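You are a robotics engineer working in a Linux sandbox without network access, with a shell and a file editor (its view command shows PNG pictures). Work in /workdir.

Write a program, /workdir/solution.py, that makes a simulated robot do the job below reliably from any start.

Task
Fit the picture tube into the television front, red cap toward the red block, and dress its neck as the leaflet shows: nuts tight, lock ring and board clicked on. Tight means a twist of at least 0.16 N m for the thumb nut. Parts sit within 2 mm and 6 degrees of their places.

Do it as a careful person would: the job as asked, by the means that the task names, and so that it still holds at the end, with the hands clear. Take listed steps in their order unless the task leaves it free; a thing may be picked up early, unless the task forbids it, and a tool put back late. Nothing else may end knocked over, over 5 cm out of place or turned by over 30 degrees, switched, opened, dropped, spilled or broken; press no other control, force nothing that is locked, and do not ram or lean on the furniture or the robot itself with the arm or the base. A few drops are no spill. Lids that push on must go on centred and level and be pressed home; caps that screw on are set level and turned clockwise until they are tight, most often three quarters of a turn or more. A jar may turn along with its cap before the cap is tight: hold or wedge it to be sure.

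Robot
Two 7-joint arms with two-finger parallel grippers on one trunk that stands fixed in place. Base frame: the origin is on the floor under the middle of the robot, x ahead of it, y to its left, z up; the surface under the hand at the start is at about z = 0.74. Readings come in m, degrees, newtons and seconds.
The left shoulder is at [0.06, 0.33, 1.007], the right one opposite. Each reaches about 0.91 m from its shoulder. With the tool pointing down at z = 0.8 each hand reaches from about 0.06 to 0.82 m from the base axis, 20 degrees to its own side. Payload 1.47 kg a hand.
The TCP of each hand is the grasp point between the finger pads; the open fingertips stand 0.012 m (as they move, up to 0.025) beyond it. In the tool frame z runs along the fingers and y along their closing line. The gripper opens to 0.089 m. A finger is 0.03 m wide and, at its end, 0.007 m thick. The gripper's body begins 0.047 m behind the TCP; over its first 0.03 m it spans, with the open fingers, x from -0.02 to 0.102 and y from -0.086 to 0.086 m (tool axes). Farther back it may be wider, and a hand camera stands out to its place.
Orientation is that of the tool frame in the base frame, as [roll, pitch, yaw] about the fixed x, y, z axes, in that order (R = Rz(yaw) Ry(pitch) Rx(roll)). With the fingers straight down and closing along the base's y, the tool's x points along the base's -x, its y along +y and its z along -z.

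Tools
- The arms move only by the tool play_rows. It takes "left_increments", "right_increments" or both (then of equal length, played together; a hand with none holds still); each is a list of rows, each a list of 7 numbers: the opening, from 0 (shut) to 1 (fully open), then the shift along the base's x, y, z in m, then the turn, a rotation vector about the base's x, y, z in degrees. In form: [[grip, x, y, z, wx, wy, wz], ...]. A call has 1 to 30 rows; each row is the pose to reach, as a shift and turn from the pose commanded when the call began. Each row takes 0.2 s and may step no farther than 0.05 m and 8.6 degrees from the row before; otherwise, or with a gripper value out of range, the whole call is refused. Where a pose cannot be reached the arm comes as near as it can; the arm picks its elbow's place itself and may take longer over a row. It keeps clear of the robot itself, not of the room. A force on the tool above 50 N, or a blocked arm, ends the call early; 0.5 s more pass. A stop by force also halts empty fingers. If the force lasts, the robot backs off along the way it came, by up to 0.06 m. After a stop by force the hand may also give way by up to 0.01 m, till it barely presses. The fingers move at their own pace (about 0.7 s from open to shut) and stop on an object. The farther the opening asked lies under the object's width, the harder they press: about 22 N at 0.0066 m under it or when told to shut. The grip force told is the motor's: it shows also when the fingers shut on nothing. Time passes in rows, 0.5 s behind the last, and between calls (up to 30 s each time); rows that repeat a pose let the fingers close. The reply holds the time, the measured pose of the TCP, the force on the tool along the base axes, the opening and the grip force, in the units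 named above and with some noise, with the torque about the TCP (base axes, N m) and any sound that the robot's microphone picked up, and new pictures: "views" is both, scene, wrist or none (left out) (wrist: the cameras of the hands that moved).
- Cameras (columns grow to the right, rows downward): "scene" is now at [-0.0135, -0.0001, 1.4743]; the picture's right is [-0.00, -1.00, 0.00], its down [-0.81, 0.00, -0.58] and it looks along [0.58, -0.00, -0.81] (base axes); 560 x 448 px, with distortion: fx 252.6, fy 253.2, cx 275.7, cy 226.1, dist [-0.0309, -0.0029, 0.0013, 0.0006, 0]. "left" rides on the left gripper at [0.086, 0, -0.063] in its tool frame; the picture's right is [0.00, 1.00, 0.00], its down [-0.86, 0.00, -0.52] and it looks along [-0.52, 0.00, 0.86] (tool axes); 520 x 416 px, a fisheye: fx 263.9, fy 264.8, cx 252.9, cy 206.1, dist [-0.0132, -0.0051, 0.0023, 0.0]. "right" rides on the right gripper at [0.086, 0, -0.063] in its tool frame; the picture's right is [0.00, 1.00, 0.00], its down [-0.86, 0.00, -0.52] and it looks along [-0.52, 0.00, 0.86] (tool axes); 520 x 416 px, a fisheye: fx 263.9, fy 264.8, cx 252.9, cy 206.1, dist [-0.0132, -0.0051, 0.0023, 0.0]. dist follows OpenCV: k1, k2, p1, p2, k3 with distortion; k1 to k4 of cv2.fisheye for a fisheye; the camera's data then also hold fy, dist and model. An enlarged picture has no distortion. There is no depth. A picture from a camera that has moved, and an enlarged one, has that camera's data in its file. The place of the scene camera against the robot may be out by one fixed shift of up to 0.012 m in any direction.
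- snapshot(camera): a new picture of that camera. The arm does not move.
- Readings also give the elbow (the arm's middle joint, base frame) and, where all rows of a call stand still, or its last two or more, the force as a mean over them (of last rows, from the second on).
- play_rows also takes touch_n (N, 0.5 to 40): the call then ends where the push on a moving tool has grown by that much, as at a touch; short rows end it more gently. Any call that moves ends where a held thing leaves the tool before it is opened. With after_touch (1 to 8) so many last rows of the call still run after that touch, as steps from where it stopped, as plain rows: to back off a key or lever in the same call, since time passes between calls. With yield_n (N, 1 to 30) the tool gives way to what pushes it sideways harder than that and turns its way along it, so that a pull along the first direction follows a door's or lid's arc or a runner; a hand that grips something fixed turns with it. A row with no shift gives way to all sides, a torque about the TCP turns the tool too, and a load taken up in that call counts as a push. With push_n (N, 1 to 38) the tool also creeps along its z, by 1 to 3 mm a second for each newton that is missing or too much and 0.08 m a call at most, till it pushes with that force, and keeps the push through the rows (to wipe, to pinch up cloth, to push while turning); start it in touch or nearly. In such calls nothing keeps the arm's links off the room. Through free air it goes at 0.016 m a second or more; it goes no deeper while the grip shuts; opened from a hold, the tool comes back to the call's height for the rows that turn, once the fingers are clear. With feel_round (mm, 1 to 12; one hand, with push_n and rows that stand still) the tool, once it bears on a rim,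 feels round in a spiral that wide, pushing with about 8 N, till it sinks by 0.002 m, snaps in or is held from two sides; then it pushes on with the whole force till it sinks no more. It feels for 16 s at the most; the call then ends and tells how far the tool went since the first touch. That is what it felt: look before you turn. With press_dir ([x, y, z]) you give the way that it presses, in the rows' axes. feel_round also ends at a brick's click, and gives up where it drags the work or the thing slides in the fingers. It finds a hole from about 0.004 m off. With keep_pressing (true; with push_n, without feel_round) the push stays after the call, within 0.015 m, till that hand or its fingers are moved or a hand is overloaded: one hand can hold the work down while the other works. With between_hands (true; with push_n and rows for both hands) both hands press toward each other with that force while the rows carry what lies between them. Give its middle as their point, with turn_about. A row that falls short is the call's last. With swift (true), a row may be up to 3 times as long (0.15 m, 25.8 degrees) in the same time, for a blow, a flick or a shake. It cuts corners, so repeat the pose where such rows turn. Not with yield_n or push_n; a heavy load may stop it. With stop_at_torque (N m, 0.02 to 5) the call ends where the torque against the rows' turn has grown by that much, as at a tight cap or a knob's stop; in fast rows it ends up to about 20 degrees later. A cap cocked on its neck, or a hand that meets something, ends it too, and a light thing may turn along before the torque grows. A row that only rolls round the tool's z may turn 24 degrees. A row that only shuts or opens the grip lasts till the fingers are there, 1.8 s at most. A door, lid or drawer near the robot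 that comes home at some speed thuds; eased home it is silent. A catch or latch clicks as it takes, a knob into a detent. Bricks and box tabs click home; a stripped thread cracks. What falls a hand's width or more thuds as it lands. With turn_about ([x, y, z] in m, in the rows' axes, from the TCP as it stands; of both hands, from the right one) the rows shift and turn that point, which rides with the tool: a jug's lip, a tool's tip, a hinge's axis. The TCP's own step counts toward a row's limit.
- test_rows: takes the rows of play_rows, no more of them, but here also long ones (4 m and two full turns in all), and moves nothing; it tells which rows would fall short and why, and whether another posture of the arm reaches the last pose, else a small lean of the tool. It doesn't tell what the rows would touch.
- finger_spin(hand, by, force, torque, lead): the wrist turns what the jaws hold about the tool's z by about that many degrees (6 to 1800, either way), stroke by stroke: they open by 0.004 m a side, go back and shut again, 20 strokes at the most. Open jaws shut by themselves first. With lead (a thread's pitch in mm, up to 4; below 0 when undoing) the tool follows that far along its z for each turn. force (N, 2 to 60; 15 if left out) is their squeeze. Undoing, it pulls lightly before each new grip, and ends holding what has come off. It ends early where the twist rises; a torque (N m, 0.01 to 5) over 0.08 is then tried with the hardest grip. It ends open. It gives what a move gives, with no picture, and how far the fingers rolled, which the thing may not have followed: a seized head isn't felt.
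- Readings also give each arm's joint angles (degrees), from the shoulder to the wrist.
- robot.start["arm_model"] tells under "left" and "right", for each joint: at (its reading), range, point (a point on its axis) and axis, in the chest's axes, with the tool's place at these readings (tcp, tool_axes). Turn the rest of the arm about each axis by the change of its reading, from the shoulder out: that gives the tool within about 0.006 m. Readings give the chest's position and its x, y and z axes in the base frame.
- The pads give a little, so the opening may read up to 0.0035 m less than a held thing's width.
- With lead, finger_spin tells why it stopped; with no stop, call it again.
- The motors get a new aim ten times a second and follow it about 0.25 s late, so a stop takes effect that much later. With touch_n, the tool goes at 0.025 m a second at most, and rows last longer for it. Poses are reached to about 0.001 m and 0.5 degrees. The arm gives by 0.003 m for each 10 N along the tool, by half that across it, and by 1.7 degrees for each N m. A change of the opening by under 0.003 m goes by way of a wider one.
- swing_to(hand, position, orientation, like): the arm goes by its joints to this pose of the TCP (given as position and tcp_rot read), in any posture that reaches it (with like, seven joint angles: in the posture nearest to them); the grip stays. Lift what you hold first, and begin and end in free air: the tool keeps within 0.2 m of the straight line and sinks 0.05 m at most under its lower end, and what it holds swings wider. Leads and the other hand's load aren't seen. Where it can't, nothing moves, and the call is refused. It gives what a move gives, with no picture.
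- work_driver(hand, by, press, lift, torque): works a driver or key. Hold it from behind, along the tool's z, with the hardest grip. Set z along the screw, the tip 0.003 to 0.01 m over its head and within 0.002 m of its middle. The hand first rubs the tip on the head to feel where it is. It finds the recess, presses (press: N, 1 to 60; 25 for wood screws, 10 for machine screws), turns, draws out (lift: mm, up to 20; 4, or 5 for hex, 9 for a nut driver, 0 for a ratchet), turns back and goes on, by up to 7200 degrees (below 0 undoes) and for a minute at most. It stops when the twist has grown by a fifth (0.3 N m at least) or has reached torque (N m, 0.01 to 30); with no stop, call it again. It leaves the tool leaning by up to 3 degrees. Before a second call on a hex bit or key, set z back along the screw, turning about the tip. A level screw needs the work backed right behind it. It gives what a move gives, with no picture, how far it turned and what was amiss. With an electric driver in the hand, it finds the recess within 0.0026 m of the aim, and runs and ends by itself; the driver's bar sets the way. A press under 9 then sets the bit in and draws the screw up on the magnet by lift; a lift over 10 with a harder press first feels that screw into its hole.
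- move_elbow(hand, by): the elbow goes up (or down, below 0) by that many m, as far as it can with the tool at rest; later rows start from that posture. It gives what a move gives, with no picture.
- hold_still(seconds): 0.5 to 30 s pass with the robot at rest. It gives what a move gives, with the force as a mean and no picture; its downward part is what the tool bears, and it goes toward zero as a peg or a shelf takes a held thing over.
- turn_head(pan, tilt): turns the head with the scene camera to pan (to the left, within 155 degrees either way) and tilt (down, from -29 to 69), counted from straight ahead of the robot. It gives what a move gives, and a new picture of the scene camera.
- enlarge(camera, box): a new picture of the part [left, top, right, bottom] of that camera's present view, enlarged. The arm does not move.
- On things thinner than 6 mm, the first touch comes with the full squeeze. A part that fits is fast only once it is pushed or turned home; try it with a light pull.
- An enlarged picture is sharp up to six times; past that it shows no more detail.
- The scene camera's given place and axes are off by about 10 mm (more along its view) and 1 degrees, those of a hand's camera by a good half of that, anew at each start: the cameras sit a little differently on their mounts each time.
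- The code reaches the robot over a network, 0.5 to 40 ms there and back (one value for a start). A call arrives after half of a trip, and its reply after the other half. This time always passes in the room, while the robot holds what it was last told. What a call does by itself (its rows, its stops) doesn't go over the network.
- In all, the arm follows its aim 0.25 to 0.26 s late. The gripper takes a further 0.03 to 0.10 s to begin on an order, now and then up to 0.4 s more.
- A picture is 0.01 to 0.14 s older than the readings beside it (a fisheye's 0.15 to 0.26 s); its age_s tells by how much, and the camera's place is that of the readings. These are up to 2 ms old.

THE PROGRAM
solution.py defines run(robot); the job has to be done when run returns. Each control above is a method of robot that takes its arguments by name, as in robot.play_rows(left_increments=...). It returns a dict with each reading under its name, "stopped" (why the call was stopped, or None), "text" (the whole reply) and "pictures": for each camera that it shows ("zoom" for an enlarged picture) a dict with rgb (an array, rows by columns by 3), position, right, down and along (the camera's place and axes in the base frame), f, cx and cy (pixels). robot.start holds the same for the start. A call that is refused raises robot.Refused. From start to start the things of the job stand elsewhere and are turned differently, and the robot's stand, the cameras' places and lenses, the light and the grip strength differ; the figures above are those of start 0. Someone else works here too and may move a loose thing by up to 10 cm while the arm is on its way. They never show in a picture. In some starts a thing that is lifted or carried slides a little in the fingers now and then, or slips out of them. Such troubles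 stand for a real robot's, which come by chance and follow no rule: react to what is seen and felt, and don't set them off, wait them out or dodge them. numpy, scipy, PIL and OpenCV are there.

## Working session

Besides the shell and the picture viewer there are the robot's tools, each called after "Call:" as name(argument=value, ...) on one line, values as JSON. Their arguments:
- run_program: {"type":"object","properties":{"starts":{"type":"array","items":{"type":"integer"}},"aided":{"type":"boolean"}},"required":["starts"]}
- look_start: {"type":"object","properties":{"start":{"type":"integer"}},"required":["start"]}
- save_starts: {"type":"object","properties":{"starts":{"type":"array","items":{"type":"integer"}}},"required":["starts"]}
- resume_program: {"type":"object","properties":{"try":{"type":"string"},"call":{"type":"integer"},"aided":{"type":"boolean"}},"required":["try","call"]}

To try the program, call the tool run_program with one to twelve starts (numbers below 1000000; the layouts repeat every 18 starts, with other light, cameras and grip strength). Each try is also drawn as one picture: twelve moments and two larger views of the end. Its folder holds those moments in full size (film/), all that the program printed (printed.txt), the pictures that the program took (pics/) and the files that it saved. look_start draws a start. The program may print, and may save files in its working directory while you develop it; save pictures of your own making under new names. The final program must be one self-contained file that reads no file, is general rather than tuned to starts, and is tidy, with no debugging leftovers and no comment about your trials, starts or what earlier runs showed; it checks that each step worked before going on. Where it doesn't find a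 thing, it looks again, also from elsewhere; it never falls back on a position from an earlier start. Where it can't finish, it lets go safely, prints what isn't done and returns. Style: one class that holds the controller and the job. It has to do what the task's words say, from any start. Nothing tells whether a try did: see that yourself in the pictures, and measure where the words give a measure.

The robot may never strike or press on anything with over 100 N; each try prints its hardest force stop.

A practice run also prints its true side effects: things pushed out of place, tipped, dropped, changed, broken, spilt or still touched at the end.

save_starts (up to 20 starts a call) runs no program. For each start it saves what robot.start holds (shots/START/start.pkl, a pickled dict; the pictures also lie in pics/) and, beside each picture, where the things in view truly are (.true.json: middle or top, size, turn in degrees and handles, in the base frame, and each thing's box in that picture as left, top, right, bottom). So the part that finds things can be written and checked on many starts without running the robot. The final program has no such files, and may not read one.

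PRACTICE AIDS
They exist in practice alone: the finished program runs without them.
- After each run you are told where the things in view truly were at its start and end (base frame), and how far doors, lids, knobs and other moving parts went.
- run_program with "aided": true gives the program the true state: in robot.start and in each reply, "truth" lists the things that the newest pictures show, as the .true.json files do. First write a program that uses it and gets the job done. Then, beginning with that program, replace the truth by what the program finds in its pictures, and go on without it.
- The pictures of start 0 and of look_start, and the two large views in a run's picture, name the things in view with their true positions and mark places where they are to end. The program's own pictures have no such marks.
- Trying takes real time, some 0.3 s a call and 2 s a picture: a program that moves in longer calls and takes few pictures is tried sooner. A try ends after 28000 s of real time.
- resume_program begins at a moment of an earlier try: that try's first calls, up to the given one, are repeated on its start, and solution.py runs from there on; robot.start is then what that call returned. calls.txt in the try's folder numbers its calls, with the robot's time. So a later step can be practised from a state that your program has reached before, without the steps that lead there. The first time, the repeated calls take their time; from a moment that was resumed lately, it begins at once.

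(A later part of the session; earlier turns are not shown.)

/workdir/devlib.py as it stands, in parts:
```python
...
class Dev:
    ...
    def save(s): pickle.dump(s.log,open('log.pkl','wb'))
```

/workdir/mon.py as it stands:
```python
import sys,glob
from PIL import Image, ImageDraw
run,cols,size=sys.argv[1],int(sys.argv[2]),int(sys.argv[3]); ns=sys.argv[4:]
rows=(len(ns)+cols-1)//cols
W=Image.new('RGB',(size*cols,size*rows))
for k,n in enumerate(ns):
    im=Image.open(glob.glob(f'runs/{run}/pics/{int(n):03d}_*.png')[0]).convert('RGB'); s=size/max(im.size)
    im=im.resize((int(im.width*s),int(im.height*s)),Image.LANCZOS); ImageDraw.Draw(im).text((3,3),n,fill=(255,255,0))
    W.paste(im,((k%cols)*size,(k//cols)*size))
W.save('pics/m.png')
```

```bash
cd /workdir && cat src/50_job.py
```

```text
    # ---- Finding the things

    def set_up(self):
        """Finds the mat, the front and the loose parts, then each hand camera's true place on its mount."""
        for _ in range(4):
            view = self.overview()
            self.mat = self.outline_mat(view)
            fronts = [] if self.mat is None else self.search([self.whole_mat(view)], FRONT, 1)
            if not fronts:
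                continue
            self.front = seen = fronts[0].pose
            for kind in {kind.name: kind for kind, _ in STEPS}.values():
                self.survey([self.whole_mat(view)], kind)
            if self.calibrate("right"):
                shift = (self.front - seen)[:3, 3]
                self.scene_shift += shift
                self.mat += shift[:2]
                for thing in self.loose:
                    thing.pose = shifted(thing.pose, *shift)
                if self.calibrate("left"):
                    return
        raise RuntimeError("the cameras give no clear view of the television front on its mat")

    def outline_mat(self, view):
        """The four corners of the mat, or None."""
        mask = cv2.morphologyEx(np.uint8(self.colours(view.rgb, view.rgb)["mat"]), cv2.MORPH_OPEN, np.ones((7, 7)))
        outlines = cv2.findContours(mask, cv2.RETR_EXTERNAL, cv2.CHAIN_APPROX_SIMPLE)[0]
        if not outlines:
            return None
        pixels = cv2.boxPoints(cv2.minAreaRect(max(outlines, key=cv2.contourArea)))
        rays = np.c_[pixels - view.centre, np.full(4, view.focal)] * (view.pose[2, 3] - TABLE) / view.focal
        return apply(view.pose, rays)[:, :2]

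    def whole_mat(self, view):
        """An area to search: a view, the middle of what it shows, and how far (mm) that extends."""
        return view, self.mat.mean(0), np.ptp(self.mat, axis=0) / 2 / MM + 120

    def sweep(self):
        """Looks over the mat and its surroundings with the hands' cameras. Returns the areas seen."""
        (near, right), (far, left) = self.mat.min(0), self.mat.max(0)
        areas = []
        for y, x in product(np.linspace(right + 0.04, left - 0.04, 5), (near + 0.06, far - 0.06)):
            hand = "left" if y > 0 else "right"
            middle = np.array([x, y, self.front[2, 3]])
            self.opening[hand] = FULL_OPENING
            self.go(hand, self.within_reach(hand, frame(*middle + 0.28 * UP, heading(middle - self.shoulder[hand])) @ FLIP))
            areas.append((self.photograph(hand, middle, 170), middle[:2], 150))
        return areas

    def search(self, areas, kind, count):
        """Up to count loose parts of a kind that the areas show. Places that were a letdown before rank lower."""
        hits, things = [], []
        doubts = [(self.front @ seat, 2.0) for fitted, seat in self.fitted if fitted is kind]
        doubts += [(pose, 0.25) for other, pose in self.letdowns if other is kind]
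        doubts += [(peg, 0.7) for peg in self.pegs if kind is LOCK]
        for (view, middle, reach), shape in product(areas, [kind] + [YOKE_ON_SIDE] * (kind is YOKE)):
            level = frame(*middle, self.front[2, 3] + kind.rest * MM)
            for pose, score in self.detect(view, shape, level, reach, count=count + len(doubts) + 8):
                score -= sum(doubt for place, doubt in doubts
                             if norm(project(view, pose[:3, 3]) - project(view, place[:3, 3])) < 18)
                if not self.out_of_bounds(pose):
                    hits.append((self.orient(view, kind, pose), score))
        self.note_search(view, kind, sorted(hits, key=lambda hit: -hit[1]))
        for pose, score in sorted(hits, key=lambda hit: -hit[1]):
            distinct = all(gap(pose, thing.pose)[0] > 1.5 * kind.radius for thing in things)
            if distinct and score > (0.55 if kind.tints else 0.8):
                things.append(SimpleNamespace(kind=kind, pose=pose, upright=False))
        return things[:count]

    def survey(self, areas, kind):
        self.loose = [thing for thing in self.loose if thing.kind is not kind]
        self.loose += self.search(areas, kind, sum(other is kind for other, _ in self.todo))

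    def find(self, kind):
        """A loose part of that kind. If none is known, the scene camera and the hands' cameras search by turns."""
        while not any(thing.kind is kind for thing in self.loose):
            if self.searches == 7:
                raise RuntimeError(f"the {kind.name} is not to be found within reach")
            self.survey(self.sweep() if self.searches % 3 == 2 else [self.whole_mat(self.overview())], kind)
            self.searches += 1
        return next(thing for thing in self.loose if thing.kind is kind)

    def forget(self, thing):
        self.loose = [other for other in self.loose if other is not thing]

    def lose(self, thing):
        """Gives up what is known of a thing and its like, so that they are searched for afresh."""
        self.loose = [other for other in self.loose if other.kind is not thing.kind]

    def locate(self, thing):
        """Looks at a thing from three sides, from above all that stands. Returns its pose, however it lies, or None."""
        place, views = np.r_[thing.pose[:2, 3], self.front[2, 3]], []
        hand = min(HANDS, key=lambda hand: abs(norm(place - self.shoulder[hand]) - 0.45))
        by_front = self.in_front(thing.pose, 30)
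        self.opening[hand] = FULL_OPENING
        for yaw in heading(place - self.shoulder[hand]) + np.array([-115, 0, 115]):
            # The neck would hide the thing from a camera that stands right behind it.
            off_neck = wrap(yaw - heading(self.front[:3, 3] - place))
            yaw += np.copysign(max(0, 36 - abs(off_neck)), off_neck) * by_front
            self.go(hand, self.within_reach(hand, frame(*place, yaw) @ frame(0.06, 0, 0.24) @ FLIP))
            self.play(hand, [self.aim[hand]] * 2)
            views.append(self.photograph(hand, place + np.outer((0, 0.03), UP), thing.kind.height + 50))
            if by_front and len(views) == 2:
                self.track_front(hand)
        return self.triangulate(views, thing)

    def calibrate(self, hand):
        """Looks at the front from several sides and solves for the camera's mount and the front's pose together.

        Returns whether the views agree.
        """
        sightings, guess = [], self.front
        for twist, lean, roll, aside in CALIBRATION_VIEWS:
            stand = frame(*guess[:3, 3], heading(guess[:3, 3] - self.shoulder[hand]) + twist, lean, roll)
            self.go(hand, self.within_reach(hand, stand @ frame(0, aside * MM, 0.24) @ FLIP, 20))
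            self.play(hand, [self.aim[hand]] * 2)
            reach = 15 if sightings else 45
            view = self.photograph(hand, apply(guess, FRONT.edges[:, :3] * MM), reach)
            greens = 3 * np.maximum(view.rgb[..., [1, 1, 1]] - view.rgb[..., :1], 0)
            pose = self.detect(view, FRONT, guess, reach + 15)[0][0]
            pose = self.fit(SimpleNamespace(**vars(view) | {"rgb": greens}), SILHOUETTE, pose, FREE)[0]
            pose, share = self.fit(view, FRONT, pose, FREE)
            self.note(view, FRONT, guess, 0, pose, share, pose, share, pose)
            if share > 0.75:
                sightings.append((view, self.match(view, FRONT, pose, 2)))
                guess = frame(*pose[:3, 3], heading(pose[:, 0]))
        if len(sightings) < len(CALIBRATION_VIEWS) - 1:
            return False

        def mounted(change):
            return nudged(self.mount[hand], change[:6])

        def errors(change):
            return 3 * np.concatenate([
                self.misfit(view, view.pose @ inv(view.tool @ mounted(change)) @ nudged(guess, change[6:]), pairs)
                for view, pairs in sightings])

        change = solve(errors, np.diag([10, 10, 10, 1, 1, 1, 20, 20, 10, 0, 0, 5.0]), 15)
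        self.note_calibration(hand, change, errors(change) / 3, nudged(guess, change[6:]))
        if np.mean(np.abs(errors(change)) < 3) < 0.85:
            return False
        self.mount[hand], self.front = mounted(change), nudged(guess, change[6:])
        return True

    def track_front(self, hand, near=(0, 0)):
        """Measures the front anew by the stretch of its rim near a place in it: it slides easily.

        The rim shows several parallel edges, so the fit is begun from places an edge's width apart.
        """
        rim = RIM.edges[norm(RIM.edges[:, :2] - near, axis=1) < 135, :3]
        for reach, turn, least_share, lift in ((12, 8, 0.66, 0), (110, 45, 0.55, 0), (110, 45, 0.5, 0.07)):
            if lift:
                self.rise(hand, self.aim[hand][2, 3] + lift, 10.0)
            view = self.photograph(hand, apply(self.front, rim * MM), reach)
            starts = [self.front, self.detect(view, RIM, self.front, reach, turn, max(1.6, reach / 40))[0][0]]
            fits = [self.fit(view, RIM, start @ frame(x * MM, y * MM), LEVEL)
                    for start in starts for x, y in product((-2.5, 0, 2.5), repeat=2)]
            pose, share = max(fits, key=lambda fit: fit[1] - min(0.1, 0.02 * gap(fit[0], self.front)[0]))
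            self.note(view, RIM, self.front, 0, pose, share, pose, share, pose)
            if share > least_share:
                self.front = self.fit(view, RIM, pose, LEVEL)[0]
                return view
        raise RuntimeError("the television front is not to be seen")

    def measure_neck(self, hand):
        """Finds where the tube stands in the front; its ears have some play on the studs."""
        seat, offsets = self.fitted[0][1], []
        for twist in (-45, 45):
            yaw = heading(self.front[:3, 3] - self.shoulder[hand]) + twist
            self.go(hand, self.within_reach(hand, frame(*self.front[:3, 3] + 0.235 * UP, yaw) @ FLIP))
            view = self.track_front(hand)
            tube, share = self.fit(view, TUBE, self.front @ seat, LEVEL)
            offsets += [(inv(self.front @ seat) @ tube)[:3, 3] / MM] if share > 0.4 else []
        if not offsets:
            raise RuntimeError("the tube is not to be seen in the front")
        self.note_neck(offsets)
        self.neck = np.mean(offsets, axis=0)

    # ---- Handling a part

    def in_front(self, pose, margin=0):
        return all(np.abs((inv(self.front) @ pose)[:2, 3]) < (HALF_FRONT + margin) * MM)

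    def is_on_neck(self, pose):
        return pose[2, 3] > self.front[2, 3] + 0.06 and norm(pose[:2, 3] - self.front[:2, 3]) < 0.012

    def clear_height(self, pose):
        """How high (m) fingertips or a load must be to pass over the neck, if the pose is that of a part near it."""
        around_neck = self.fitted and norm(pose[:2, 3] - self.front[:2, 3]) < 0.05
        return self.front[2, 3] + (NECK_TOP + 12) * MM if around_neck else 0.0

    def above(self, thing, hand, grip):
        """The pose from which the hand sees a thing well, with the fingertips over it and over the neck it is on."""
        kind = thing.kind
        top = max(thing.pose[2, 3] + (kind.height + kind.standoff) * MM, self.clear_height(thing.pose))
        return self.within_reach(hand, shifted(thing.pose @ grip, z=top - thing.pose[2, 3] - kind.hold[2] * MM))

    def approach(self, thing, seats):
        """Brings a hand over a thing and measures it there.

        Returns the planned move, or None if the thing is not there or may not be standing on its foot.
        """
        kind, seen_by = thing.kind, None
        threaded = self.is_on_neck(thing.pose)
        doubtful = kind.tints and not thing.upright and not threaded
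        for _ in range(4):
            move = None if doubtful and not self.on_mat(kind, thing.pose[:2, 3]) else self.plan(thing, seats)
            if move is None:
                break
            above = self.above(thing, move.hand, move.grip)
            distance, angle = gap(self.aim[move.hand], above)
            if seen_by == move.hand and distance < 22 and angle < 25:
                return move
            self.opening[move.hand] = kind.width + 16
            self.go(move.hand, above)
            if threaded:
                return move
            pose = self.look(move.hand, kind, thing.pose, least_share=0.8 if doubtful else 0.5)
            if pose is None or doubtful and tilt(pose) > 7:
                break
            thing.pose, seen_by, self.searches = pose, move.hand, 0
        return None

    def holds(self, hand, kind):
        return -4 < self.width(hand) - kind.width < 2.5

    def pick(self, thing, move):
        """Grips a thing and lifts it clear. Returns whether it is in the hand."""
        hand, kind, foot = move.hand, thing.kind, thing.pose[2, 3]
        goal, above = thing.pose @ move.grip, self.above(thing, hand, move.grip)
        ground = foot if self.in_front(thing.pose) else min(foot, self.front[2, 3])
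        goal = shifted(goal, z=max(0.0, ground + 0.6 * MM - self.fingertips(goal, kind.width)))
        over = shifted(goal, *(kind.height - kind.hold[2] + 1) * MM * (UP if kind.tints else thing.pose[:3, 2]))
        if kind.rest and abs(foot - self.front[2, 3] - kind.rest * MM) < 2 * MM and not self.in_front(thing.pose):
            peg = shifted(thing.pose, z=-kind.rest * MM)
            self.pegs += [peg] * all(gap(peg, other)[0] > 30 for other in self.pegs)
        thing.upright = False
        self.move(hand, above)
        if not self.move(hand, shifted(over, z=3 * MM), 5.0, rest=1, touch_n=8.0):
            self.descend(hand, [over, goal], 4.0)
        if gap(self.tool(hand), goal)[0] < 2.5:
            self.set_grip(hand, 0)
            if kind.rest:
                # The finger that touches first tips a flat ring; once it is centred, both touch together.
                self.set_grip(hand, kind.width + 5)
                self.set_grip(hand, 0)
            if self.holds(hand, kind):
                self.load = SimpleNamespace(hand=hand, thing=thing, grip=move.grip, pose=inv(move.grip))
                self.load.pose[[0, 2], 3] = (inv(self.tool(hand)) @ thing.pose)[[0, 2], 3]
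                self.rise(hand, goal[2, 3] + max(0.035, self.clear_height(thing.pose) - foot), 6.0)
                if self.holds(hand, kind):
                    return True
        self.release(hand, kind, above[2, 3])
        return False

    def release(self, hand, kind, height):
        self.load = None
        self.set_grip(hand, max(kind.width, self.width(hand)) + 16)
        self.rise(hand, height, 12.0)

    def check_load(self):
        """Measures how the part sits in the fingers. Returns whether it is there, and not too far askew."""
        hand, kind = self.load.hand, self.load.thing.kind
        tool = self.tool(hand)
        pose = self.look(hand, kind, tool @ self.load.pose, expected=True) if self.holds(hand, kind) else None
        if pose is None:
            return False
        self.note_load(self.load.pose, inv(tool) @ pose)
        self.load.pose = inv(tool) @ pose
        return tilt(self.load.pose @ self.load.grip) < (15 if any(kind.leans) else 7)

    def set_down(self, spot=None):
< truncated lines 274-301 >
...      kind, tried, start = thing.kind, [], thing.pose
        for _ in range(7):
            pose = self.locate(thing) if kind.tints and any(thing is other for other in self.loose) else None
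            if pose is None or self.out_of_bounds(pose @ frame(z=kind.height / 2 * MM)):
                break
            thing.pose, thing.upright = pose, pose[2, 2] > 0.985
            if thing.upright and not hemmed_in and not (self.in_front(pose) and pose[2, 3] < self.front[2, 3] + 0.02):
                thing.pose = frame(*pose[:3, 3], heading(pose[:, 0]))
                return
            grip = self.plan_righting(thing, tried)
            move = min(filter(None, (grip, self.plan_drawing(thing, tried))), key=lambda move: move.cost, default=None)
            if move is None:
                break
            tried.append(move.tool)
            if move is grip:
                hemmed_in = not self.turn_up(thing, move)
            else:
                self.draw_clear(move)
        self.letdowns.append((kind, start))
        self.lose(thing)

    def reach_in(self, move):
        """Goes along the fingers to a move's pose, till they touch. Returns where they began, and how far short they are."""
        back = self.within_reach(move.hand, move.tool @ frame(z=-0.06), 5)
        if not self.go(move.hand, back):
            self.move(move.hand, move.tool, 1.5, rest=1, touch_n=3.0)
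        return back, (inv(self.tool(move.hand)) @ move.tool)[2, 3] / MM

    def draw_clear(self, move):
        """Hooks a ring that lies in the front, and draws it to where the fingers have room."""
        self.set_grip(move.hand, 0)
        back, short = self.reach_in(move)
        hooked = self.aim[move.hand]
        if short < 4:
            self.move(move.hand, shifted(hooked, *move.pull), 1.5, touch_n=3.0)
        self.move(move.hand, shifted(back, *(self.aim[move.hand] - hooked)[:3, 3]), 5.0)

    def turn_up(self, thing, move):
        """Grips a thing as it lies, and sets it down with the hand at another lean. Returns whether it came free."""
        hand, kind = move.hand, thing.kind
        self.opening[hand] = move.opening
        back, short = self.reach_in(move)
        if short < 0.5 + 0.7 * move.overlap:
            self.set_grip(hand, 0)
            footing = self.footing(thing, self.tool(hand), move.lean)[0]
            if self.width(hand) > kind.width - 5 and not self.move(hand, back, 2.5, touch_n=8.0):
                self.load = SimpleNamespace(hand=hand, thing=thing, pose=footing)
                self.set_down()
                return True
            self.set_grip(hand, move.opening)
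        self.move(hand, back, 5.0)
        return False

    def shows_underside(self):
        """Whether the board in the fingers has its brown side up instead of the green one."""
        plate = apply(self.tool(self.load.hand) @ self.load.pose, BOARD.paint[0][1][:, :3] * MM)
        view = self.photograph(self.load.hand, plate, 9)
        red, green, _ = np.median(sample(view.rgb, project(view, plate[None, self.visible(view, plate)]))[0], axis=0)
        return red > green

    def turn_over(self):
        """Passes the load to the other hand, fingertips to fingertips, and sets it down the other way up."""
        holder, kind = self.load.hand, self.load.thing.kind
        empty, = HANDS.keys() - {holder}
        meeting = finger_length(kind.width) + kind.hold[2] - kind.height / 2
        steps = [(150, lean) for lean in range(0, -90, -6)] + [(away, -90) for away in np.geomspace(150, meeting, 12)]
        ways = {hand: [frame(0.38, side * away * MM, TABLE + 0.33, -90 * side, lean) @ FLIP for away, lean in steps]
                for hand, side in HANDS.items()}
        self.opening[empty] = kind.width + 16
        for hand in (holder, empty):
            if self.travel(hand, ways[hand][0]) or self.play(hand, ways[hand]):
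                return self.set_down()
        self.set_grip(empty, 0)
        if self.holds(empty, kind):
            self.load.hand, empty = empty, holder
        self.set_grip(empty, kind.width + 16)
        for hand in (empty, self.load.hand):
            self.play(hand, ways[hand][::-1])
        self.park(empty)
        return self.set_down()

    def resists_pull(self, hand):
        """Whether the load holds fast against a light pull."""
        pressed = self.aim[hand]
        self.move(hand, shifted(pressed, z=(2.5 + 0.3 * self.state[f"{hand}_force"][2]) * MM), 1.0, rest=3)
        return self.state[f"{hand}_force"][2] < -3.5

    def insert(self, seat):
        """Lowers the load onto its seat and presses it home. Returns whether it got there.

        A flat ring stays just high enough for the fingertips to clear the one below; it slides the rest.
        """
        hand, kind = self.load.hand, self.load.thing.kind
        height, dodge = seat[2, 3] / MM, np.zeros(2)
        boxes, obstacles = self.hand_boxes(kind.width), self.obstacles(self.load.thing, bare_neck=True)

        def tool_at(level, aside=0.0):
            pose = self.front @ shifted(seat, 0, aside * MM, (level - height) * MM) @ inv(self.load.pose)
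            return shifted(pose, *dodge * MM)

        def hover(clearance=HOVER):
            return self.within_reach(hand, tool_at(kind.entry + clearance), 5)

        for attempt in range(6):
            if self.holds(hand, kind) and gap(self.aim[hand], hover())[0] > 8:
                self.travel(hand, hover())
            if not self.check_load():
                return False
            if self.strain(hand, tool_at(height + kind.drop), boxes, obstacles, 2 if kind is COIL else -4) == np.inf:
                return False
            self.track_front(hand, seat[:2, 3] / MM)
            if gap(self.aim[hand], hover())[0] > 8:
                continue
            if self.move(hand, hover(), 4.0) or self.move(hand, hover(3), 2.5, rest=2):
                continue
            way = [tool_at(140, -1.5), tool_at(height + 12, -1.5)] if kind is COIL else [tool_at(kind.entry + 1.5)]
            clear = height + 1.7 + ((self.front @ seat)[2, 3] - self.fingertips(tool_at(height), kind.width)) / MM
            end = np.clip(clear, height + kind.drop, SLEEVE_TOP - 2) if kind.drop else height
            self.clicked = False
            self.descend(hand, way + [tool_at(end if kind.drop else end - 2 - 0.35 * kind.press)], kind.press)
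            short = (self.tool(hand)[2, 3] - tool_at(end)[2, 3]) / MM
            self.note_insert(kind, short, end - height)
            if kind.snaps and self.clicked:
                return True
            if not self.holds(hand, kind):
                return False
            if (short < 2 and self.resists_pull(hand)) if kind.snaps else short < 1.5:
                return True
            # The next attempt gives way to a push from the side; without one, each goes to another side.
            push = self.state[f"{hand}_force"][:2] + 1.5 * frame(yaw=144 * attempt)[:2, 0]
            dodge = dodge / 2 + (2.0 if kind is COIL else 0.8) * unit(push)
            self.rise(hand, hover()[2, 3], 5.0)
        return False

    def slipped_onto(self, seat):
        """Whether the load has left the fingers over its seat, where they may have shut on something else."""
        hand, kind = self.load.hand, self.load.thing.kind
        self.set_grip(hand, 0)
        place = (inv(self.front) @ self.tool(hand) @ self.load.pose)[:3, 3] / MM
        return (not self.holds(hand, kind) and norm(place[:2] - seat[:2, 3] / MM) < 10 + kind.play
                and (self.width(hand) < 2 or place[2] < kind.entry))

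    def tighten(self, hand, seat):
        """Runs a nut down its stud in long strokes, then goes on in short steps until the twist is there."""
        boxes, obstacles = self.hand_boxes(NUT.width + 10), self.obstacles()
        square = frame(*(self.front @ seat)[:3, 3], heading(self.tool(hand)[:, 0])) @ self.grip(NUT, 0, 0)

        def turned(angle, down):
            return shifted(square @ frame(yaw=-angle), z=-down * MM)

        def last_free(way):
            angle = 0
            while (abs(self.twist(hand, square) + angle + way) < 155
                   and self.room(turned(angle + way, 5), boxes, obstacles)[0] > 5):
                angle += way
            return angle

        first, last = last_free(15), last_free(-15)
        angle = room_to_turn = total = twist = peak = excess = 0.0
        while excess < 0.07:
            if room_to_turn < 10:
                down = 0.3 + min(total / 360, NUT_TRAVEL)
                self.opening[hand] = NUT.width + 10
                back = between(self.aim[hand], turned(first, down), 2.0, 22.0, first - angle)
                self.play(hand, [self.aim[hand], *back], swift=True)
                self.set_grip(hand, 0)
                angle, room_to_turn = first, first - last
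            if total > FREE_RUN + 900 or room_to_turn < 10 or not self.holds(hand, NUT):
                raise RuntimeError("a thumb nut does not come tight")
            snug = total > FREE_RUN - 5 or twist > 0.12
            span = 5.0 if twist > 0.18 else 9.0 if snug else min(room_to_turn, FREE_RUN - total)
            stroke = between(turned(angle, down), turned(angle - span, down), turn=9.0 if snug else 22.0, spin=-span)
            stopped = self.play(hand, stroke, **{} if snug else {"swift": True, "stop_at_torque": 0.15})
            if stopped:
                span = span / 2 - wrap(heading(self.tool(hand)[:, 0]) - heading(turned(angle - span / 2, 0)[:, 0]))
            angle, room_to_turn, total = angle - span, 0 if stopped else room_to_turn - span, total + max(span, 1)
            twist = self.state[f"{hand}_moment"][2]
            self.note_stroke(first - last, total, stopped, twist, snug)
            peak, excess = max(peak, twist), excess + max(0.0, twist - 0.18)
        if total < FREE_RUN / 2:
            raise RuntimeError("a thumb nut binds before it is down")
        print(f"A thumb nut is tight at {peak:.2f} N m.")

    def misplaced(self, hand, kind, seat, reworks):
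        """The pose of a part that is off its seat, or else None. Each rework leaves less margin to what is allowed.

        Studs and neck centre all but the coil. What seems off or is not seen is looked at again from another side.
        """
        for again in (False, True):
            if again:
                around = self.front @ frame(yaw=-np.copysign(40, self.twist(hand, self.aim[hand]))) @ inv(self.front)
                self.travel(hand, self.within_reach(hand, around @ self.aim[hand]))
                self.track_front(hand)
            pose = self.look(hand, on_neck(kind, seat[2, 3] / MM), self.front @ seat, expected=True)
            self.note_placed(self.front @ seat, pose)
            if pose is not None:
                distance, angle = gap(pose, self.front @ seat)
                distance = distance if kind is COIL else (inv(self.front @ seat) @ pose)[2, 3] / MM
                if distance < min(2.0, 1.4 + 0.2 * reworks) and angle < min(6.0, 2.5 + reworks):
                    return None
        return self.front @ seat if pose is None and not reworks else pose

    def fetch(self, kind, seats):
        """Picks up a part of that kind, wherever and however it lies. Returns the move planned for it."""
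        misses = 0
        for _ in range(14):
            thing = self.find(kind)
            move = self.approach(thing, seats)
            if move and self.pick(thing, move):
                return move
            misses += 1
            if not self.is_on_neck(thing.pose):
                if move is None or kind.tints and misses % 3 == 0:
                    self.rescue(thing, hemmed_in=misses % 3 == 0)
            elif misses > 4:
                self.lose(thing)
            elif kind.rest:
                # A ring comes to rest in its seat, or else hangs aslant from the top of the yoke's sleeve.
                thing.pose = shifted(self.front @ seats[0], z=misses % 2 * ((SLEEVE_TOP - 8) * MM - seats[0][2, 3]))
        raise RuntimeError(f"the {kind.name} cannot be picked up")

    def install(self, kind, place):
        """Brings one part of a kind to its place in the front and checks that it sits there. Returns the hand used."""
        seat = frame(*(place + self.neck * (0.5 if kind is COIL else 1.0)) * MM)
        seats = [seat @ frame(yaw=yaw) for yaw in range(0, 360, kind.fits)]
        reworks = 0
        for _ in range(10):
            move = self.fetch(kind, seats)
            thing = self.load.thing
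            if kind is COIL:
                self.check_load()
            if kind is BOARD and self.shows_underside():
                self.turn_over()
                continue
            if move.seat is None:
                self.set_down(move.goal)
                continue
            seated = self.insert(move.seat)
            if not seated and not self.slipped_onto(move.seat):
                self.set_down(thing.pose)
                continue
            thing.pose = self.front @ move.seat
            height = self.above(thing, move.hand, inv(self.load.pose))[2, 3]
            self.load = None
            try:
                if seated and kind is NUT:
                    self.forget(thing)
                    self.tighten(move.hand, move.seat)
            finally:
                self.release(move.hand, kind, height)
            if not seated:
                continue
            thing.pose = None if kind is NUT or kind.snaps else self.misplaced(move.hand, kind, move.seat, reworks)
            if thing.pose is None:
                self.forget(thing)
                self.fitted.append((kind, shifted(move.seat, z=-NUT_TRAVEL * MM * (kind is NUT))))
                return move.hand
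            reworks += 1
        raise RuntimeError(f"the {kind.name} does not go into its place")

    def let_go(self):
        """Puts down what a hand still holds: at a free spot, or else gently on whatever is under it."""
        with suppress(RuntimeError, self.robot.Refused):
            self.set_down(self.load.thing.pose)
        if self.load:
            hand, height = self.load.hand, self.aim[self.load.hand][2, 3]
            self.descend(hand, [shifted(self.aim[hand], z=TABLE - height)], 3.0)
            self.release(hand, self.load.thing.kind, height)

    def run(self):
        try:
            self.set_up()
            while self.todo:
                kind, place = self.todo[0]
                hand = self.install(kind, place)
                self.todo.pop(0)
                if kind is NUT and self.todo[0][0] is not NUT:
                    self.measure_neck(hand)
            print("The television is assembled.")
        except (RuntimeError, ValueError, cv2.error, self.robot.Refused) as problem:
            print(f"Stopped: {problem}. Not done: {', '.join(kind.name for kind, _ in self.todo)}.")
            if self.load:
                self.let_go()
        for hand in HANDS:
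            self.park(hand)


def run(robot):
    TelevisionAssembler(robot).run()
```

View /workdir/runs/048_start153/film.png

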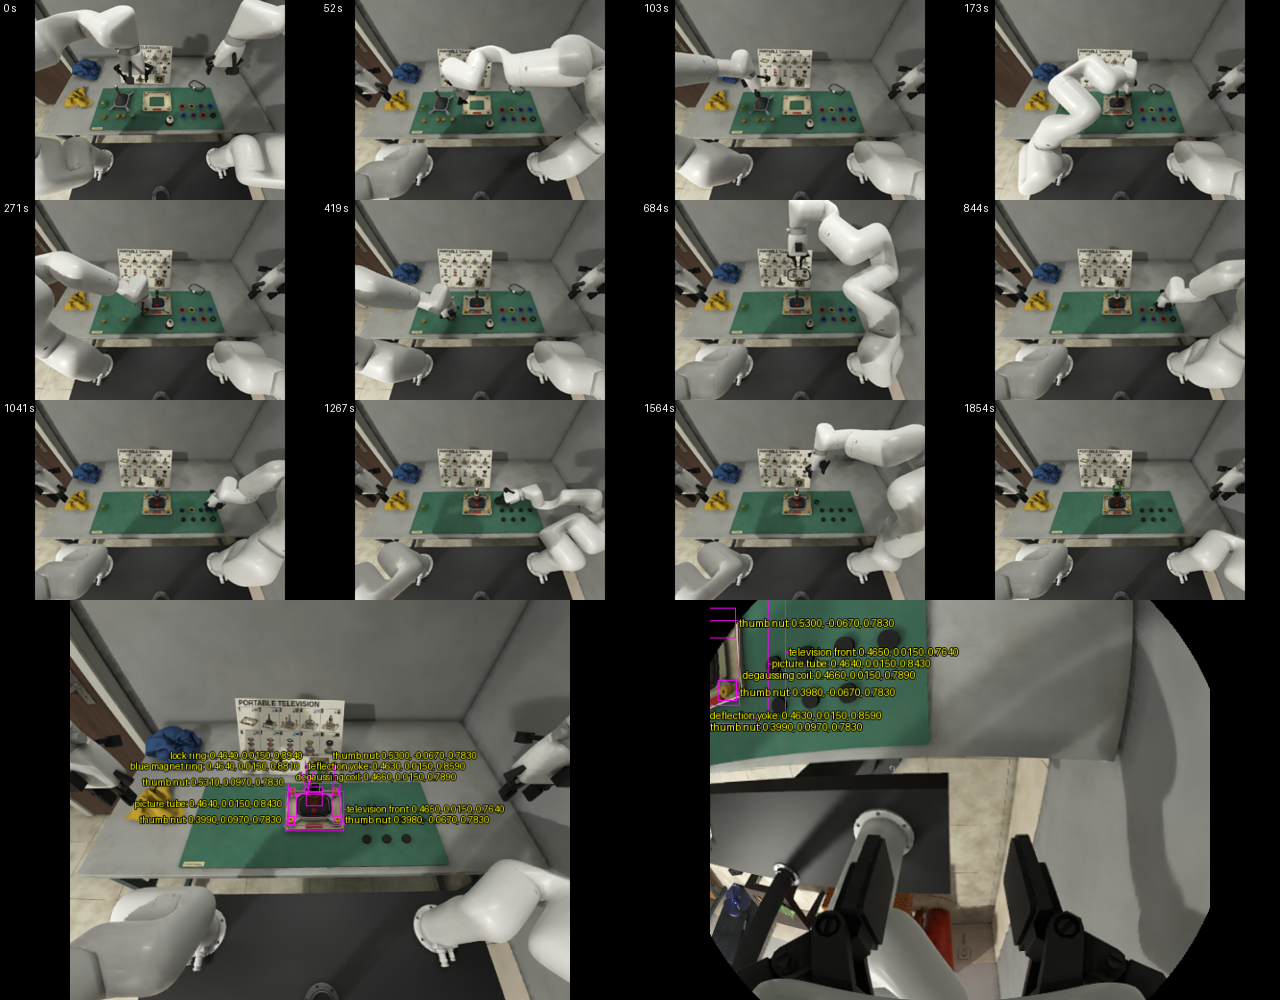

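```bash
cd /workdir && ls runs/048_start153/pics/*.png | xargs -n1 basename | tail -75 | tr '\n' ' '
```

```text
534_zoom.png 535_zoom.png 542_zoom.png 544_zoom.png 554_zoom.png 555_zoom.png 562_zoom.png 564_zoom.png 573_zoom.png 574_zoom.png 581_zoom.png 583_zoom.png 595_scene.png 596_zoom.png 597_zoom.png 598_zoom.png 599_zoom.png 600_zoom.png 601_zoom.png 603_zoom.png 607_zoom.png 610_zoom.png 613_zoom.png 632_zoom.png 635_zoom.png 638_zoom.png 652_zoom.png 655_zoom.png 658_zoom.png 675_zoom.png 678_zoom.png 681_zoom.png 698_zoom.png 701_zoom.png 704_zoom.png 725_zoom.png 728_zoom.png 731_zoom.png 751_zoom.png 755_zoom.png 758_zoom.png 773_scene.png 774_zoom.png 775_zoom.png 776_zoom.png 777_zoom.png 778_zoom.png 779_zoom.png 783_zoom.png 787_zoom.png 791_zoom.png 794_zoom.png 797_zoom.png 799_zoom.png 801_zoom.png 805_zoom.png 807_zoom.png 809_zoom.png 811_zoom.png 813_zoom.png 815_zoom.png 817_zoom.png 824_zoom.png 827_zoom.png 830_zoom.png 843_zoom.png 846_zoom.png 849_zoom.png 851_zoom.png 858_zoom.png 859_zoom.png 869_zoom.png 875_zoom.png 877_zoom.png 878_zoom.png 
```

```bash
cd /workdir && python mon.py 048_start153 6 260 581 583 603 607 610 632 652 675 698 725 751 783 787 824 827 843 846 851 858 859 869 875 877 878
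```

```text
(no output)
```

View /workdir/pics/m.png

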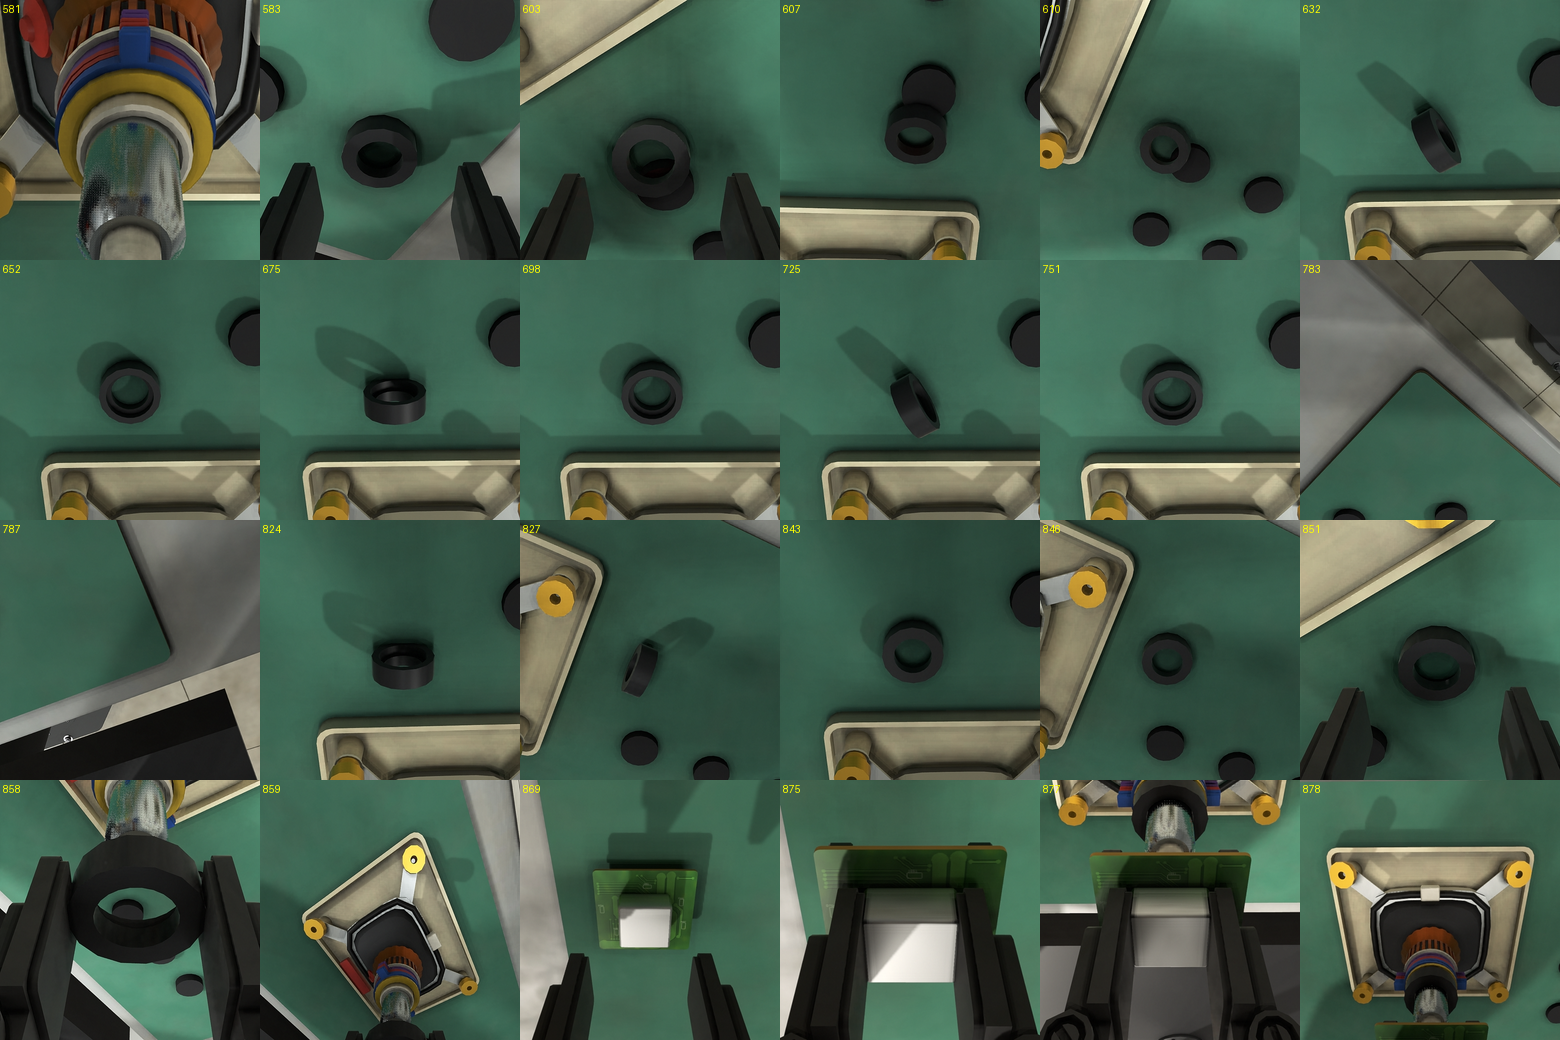

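```bash
cd /workdir && python - <<'E'
import glob, numpy as np, cv2
from PIL import Image, ImageDraw
runs=sorted(glob.glob('runs/04[78]_start*'))
W=Image.new('RGB',(3*560,4*300))
for k,r in enumerate(runs):
    im=Image.open(glob.glob(r+'/film/11_*.png')[0]).convert('RGB')
    print(r,im.size)
    w,h=im.size
    c=im.crop((int(w*0.22),int(h*0.36),int(w*0.78),int(h*0.735))).resize((560,300),Image.LANCZOS)
    ImageDraw.Draw(c).text((3,3),r[-3:],fill=(255,255,0))
    W.paste(c,((k%3)*560,(k//3)*300))
W.save('pics/ends.png')
E
for r in 047_start148 047_start150 047_start152 048_start157; do echo $r; ls runs/$r/pics/*.png | xargs -n1 basename | tr '\n' ' ' | grep -oE "(\S+ ){4}[0-9]+_scene.png (\S+ ){10}"; done
```

```text
runs/047_start147 (640, 400)
runs/047_start148 (640, 400)
runs/047_start149 (640, 400)
runs/047_start150 (640, 400)
runs/047_start151 (640, 400)
runs/047_start152 (640, 400)
runs/048_start153 (640, 400)
runs/048_start154 (640, 400)
runs/048_start155 (640, 400)
runs/048_start156 (640, 400)
runs/048_start157 (640, 400)
runs/048_start158 (640, 400)
047_start148
571_zoom.png 576_zoom.png 579_zoom.png 582_zoom.png 584_scene.png 585_zoom.png 586_zoom.png 587_zoom.png 588_zoom.png 589_zoom.png 590_zoom.png 593_zoom.png 600_zoom.png 601_zoom.png 609_zoom.png 
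047_start150
046_zoom.png 051_zoom.png 055_zoom.png 058_zoom.png 061_scene.png 062_zoom.png 063_zoom.png 064_zoom.png 065_zoom.png 066_zoom.png 067_zoom.png 069_zoom.png 080_zoom.png 081_zoom.png 088_zoom.png 
047_start152
048_zoom.png 052_zoom.png 056_zoom.png 058_zoom.png 061_scene.png 062_zoom.png 063_zoom.png 064_zoom.png 065_zoom.png 066_zoom.png 067_zoom.png 069_zoom.png 080_zoom.png 081_zoom.png 082_zoom.png 
048_start157
048_zoom.png 052_zoom.png 056_zoom.png 058_zoom.png 061_scene.png 062_zoom.png 063_zoom.png 064_zoom.png 065_zoom.png 066_zoom.png 067_zoom.png 069_zoom.png 080_zoom.png 081_zoom.png 088_zoom.png 
```

View /workdir/pics/ends.png

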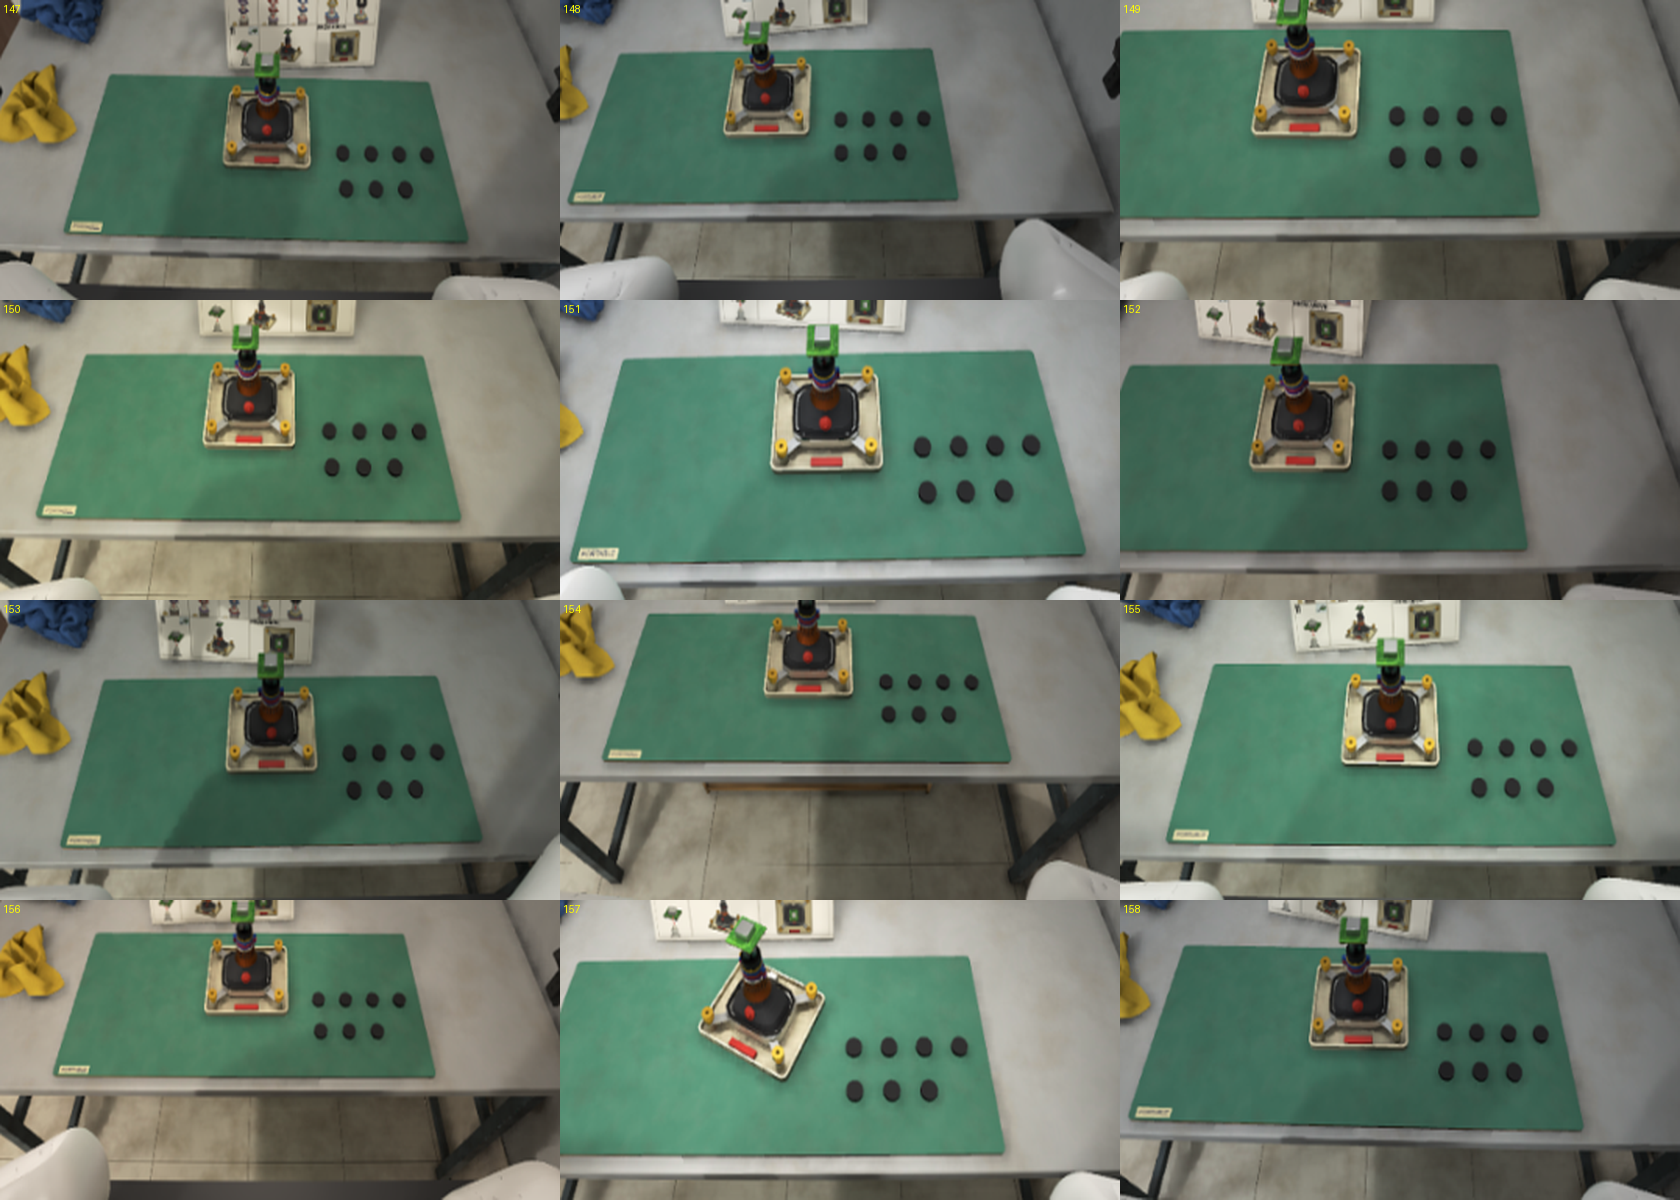

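```bash
cd /workdir && python - <<'E'
import glob
from PIL import Image, ImageDraw
fs=sorted(glob.glob('runs/048_start157/film/*.png'))[:6]+glob.glob('runs/048_start154/film/11_*.png')
fs+=[glob.glob(f'runs/{r}/pics/{n:03d}_*.png')[0] for r,ns in (('047_start148',(571,576,582,593)),('047_start150',(55,58,69)),('047_start152',(56,58,69)),('048_start157',(56,58,69,80,81))) for n in ns]
W=Image.new('RGB',(6*270,4*270))
for k,f in enumerate(fs):
    im=Image.open(f).convert('RGB'); w,h=im.size
    if 'film' in f: im=im.crop((int(w*0.25),int(h*0.2),int(w*0.7),int(h*0.75)))
    s=270/max(im.size); im=im.resize((int(im.width*s),int(im.height*s)),Image.LANCZOS)
    ImageDraw.Draw(im).text((3,3),f.split('start')[1],fill=(255,255,0))
    W.paste(im,((k%6)*270,(k//6)*270))
W.save('pics/m.png')
E
```

```text
(no output)
```

View /workdir/pics/m.png

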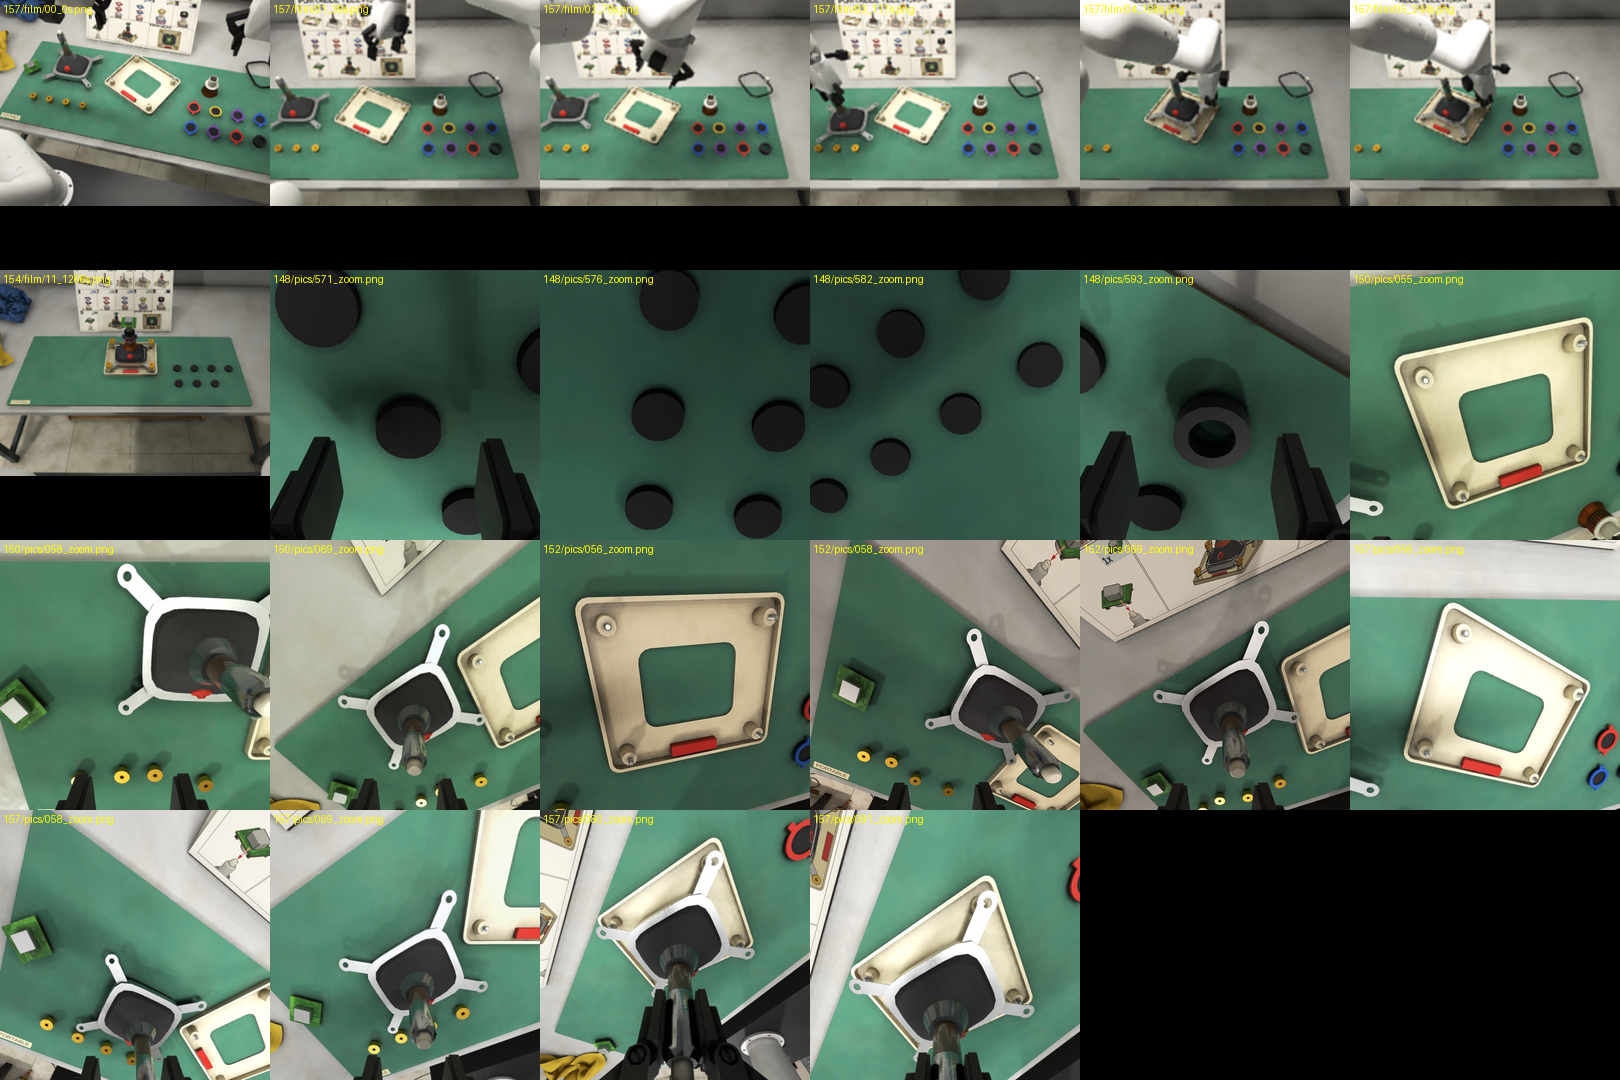

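```bash
cd /workdir && tail -32 runs/048_start154/calls.txt | tr '\n' '|'; python - <<'E'
import glob
from PIL import Image, ImageDraw
fs=glob.glob('runs/048_start154/film/11_*.png')+sorted(glob.glob('runs/048_start154/pics/*.png'))[-7:]
W=Image.new('RGB',(4*400,2*400))
for k,f in enumerate(fs):
    im=Image.open(f).convert('RGB'); w,h=im.size
    if 'film' in f: im=im.crop((250,105,350,205))
    s=400/max(im.size); im=im.resize((int(im.width*s),int(im.height*s)),Image.LANCZOS)
    ImageDraw.Draw(im).text((3,3),f.split('start')[1],fill=(255,255,0))
    W.paste(im,((k%4)*400,(k//4)*400))
W.save('pics/m.png')
E
```

```text
549 1188.1 s play_rows|550 1189.8 s play_rows|551 1196.3 s play_rows|552 1197.5 s play_rows|553 1198.8 s play_rows|554 1201.4 s play_rows|555 1206.9 s play_rows|556 1212.1 s play_rows|557 1212.1 s enlarge|558 1214.1 s play_rows|559 1214.1 s enlarge|560 1226.3 s play_rows|561 1228.3 s play_rows|562 1232.0 s play_rows|563 1233.5 s play_rows|564 1236.1 s play_rows|565 1236.1 s enlarge|566 1241.7 s play_rows|567 1241.7 s enlarge|568 1242.1 s enlarge|569 1243.5 s play_rows|570 1245.3 s play_rows|571 1248.1 s play_rows|572 1249.8 s play_rows|573 1249.8 s enlarge|574 1250.2 s enlarge|575 1251.7 s play_rows|576 1253.4 s play_rows|577 1257.4 s play_rows|578 1258.7 s play_rows|579 1260.8 s play_rows|580 1265.6 s play_rows|
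```

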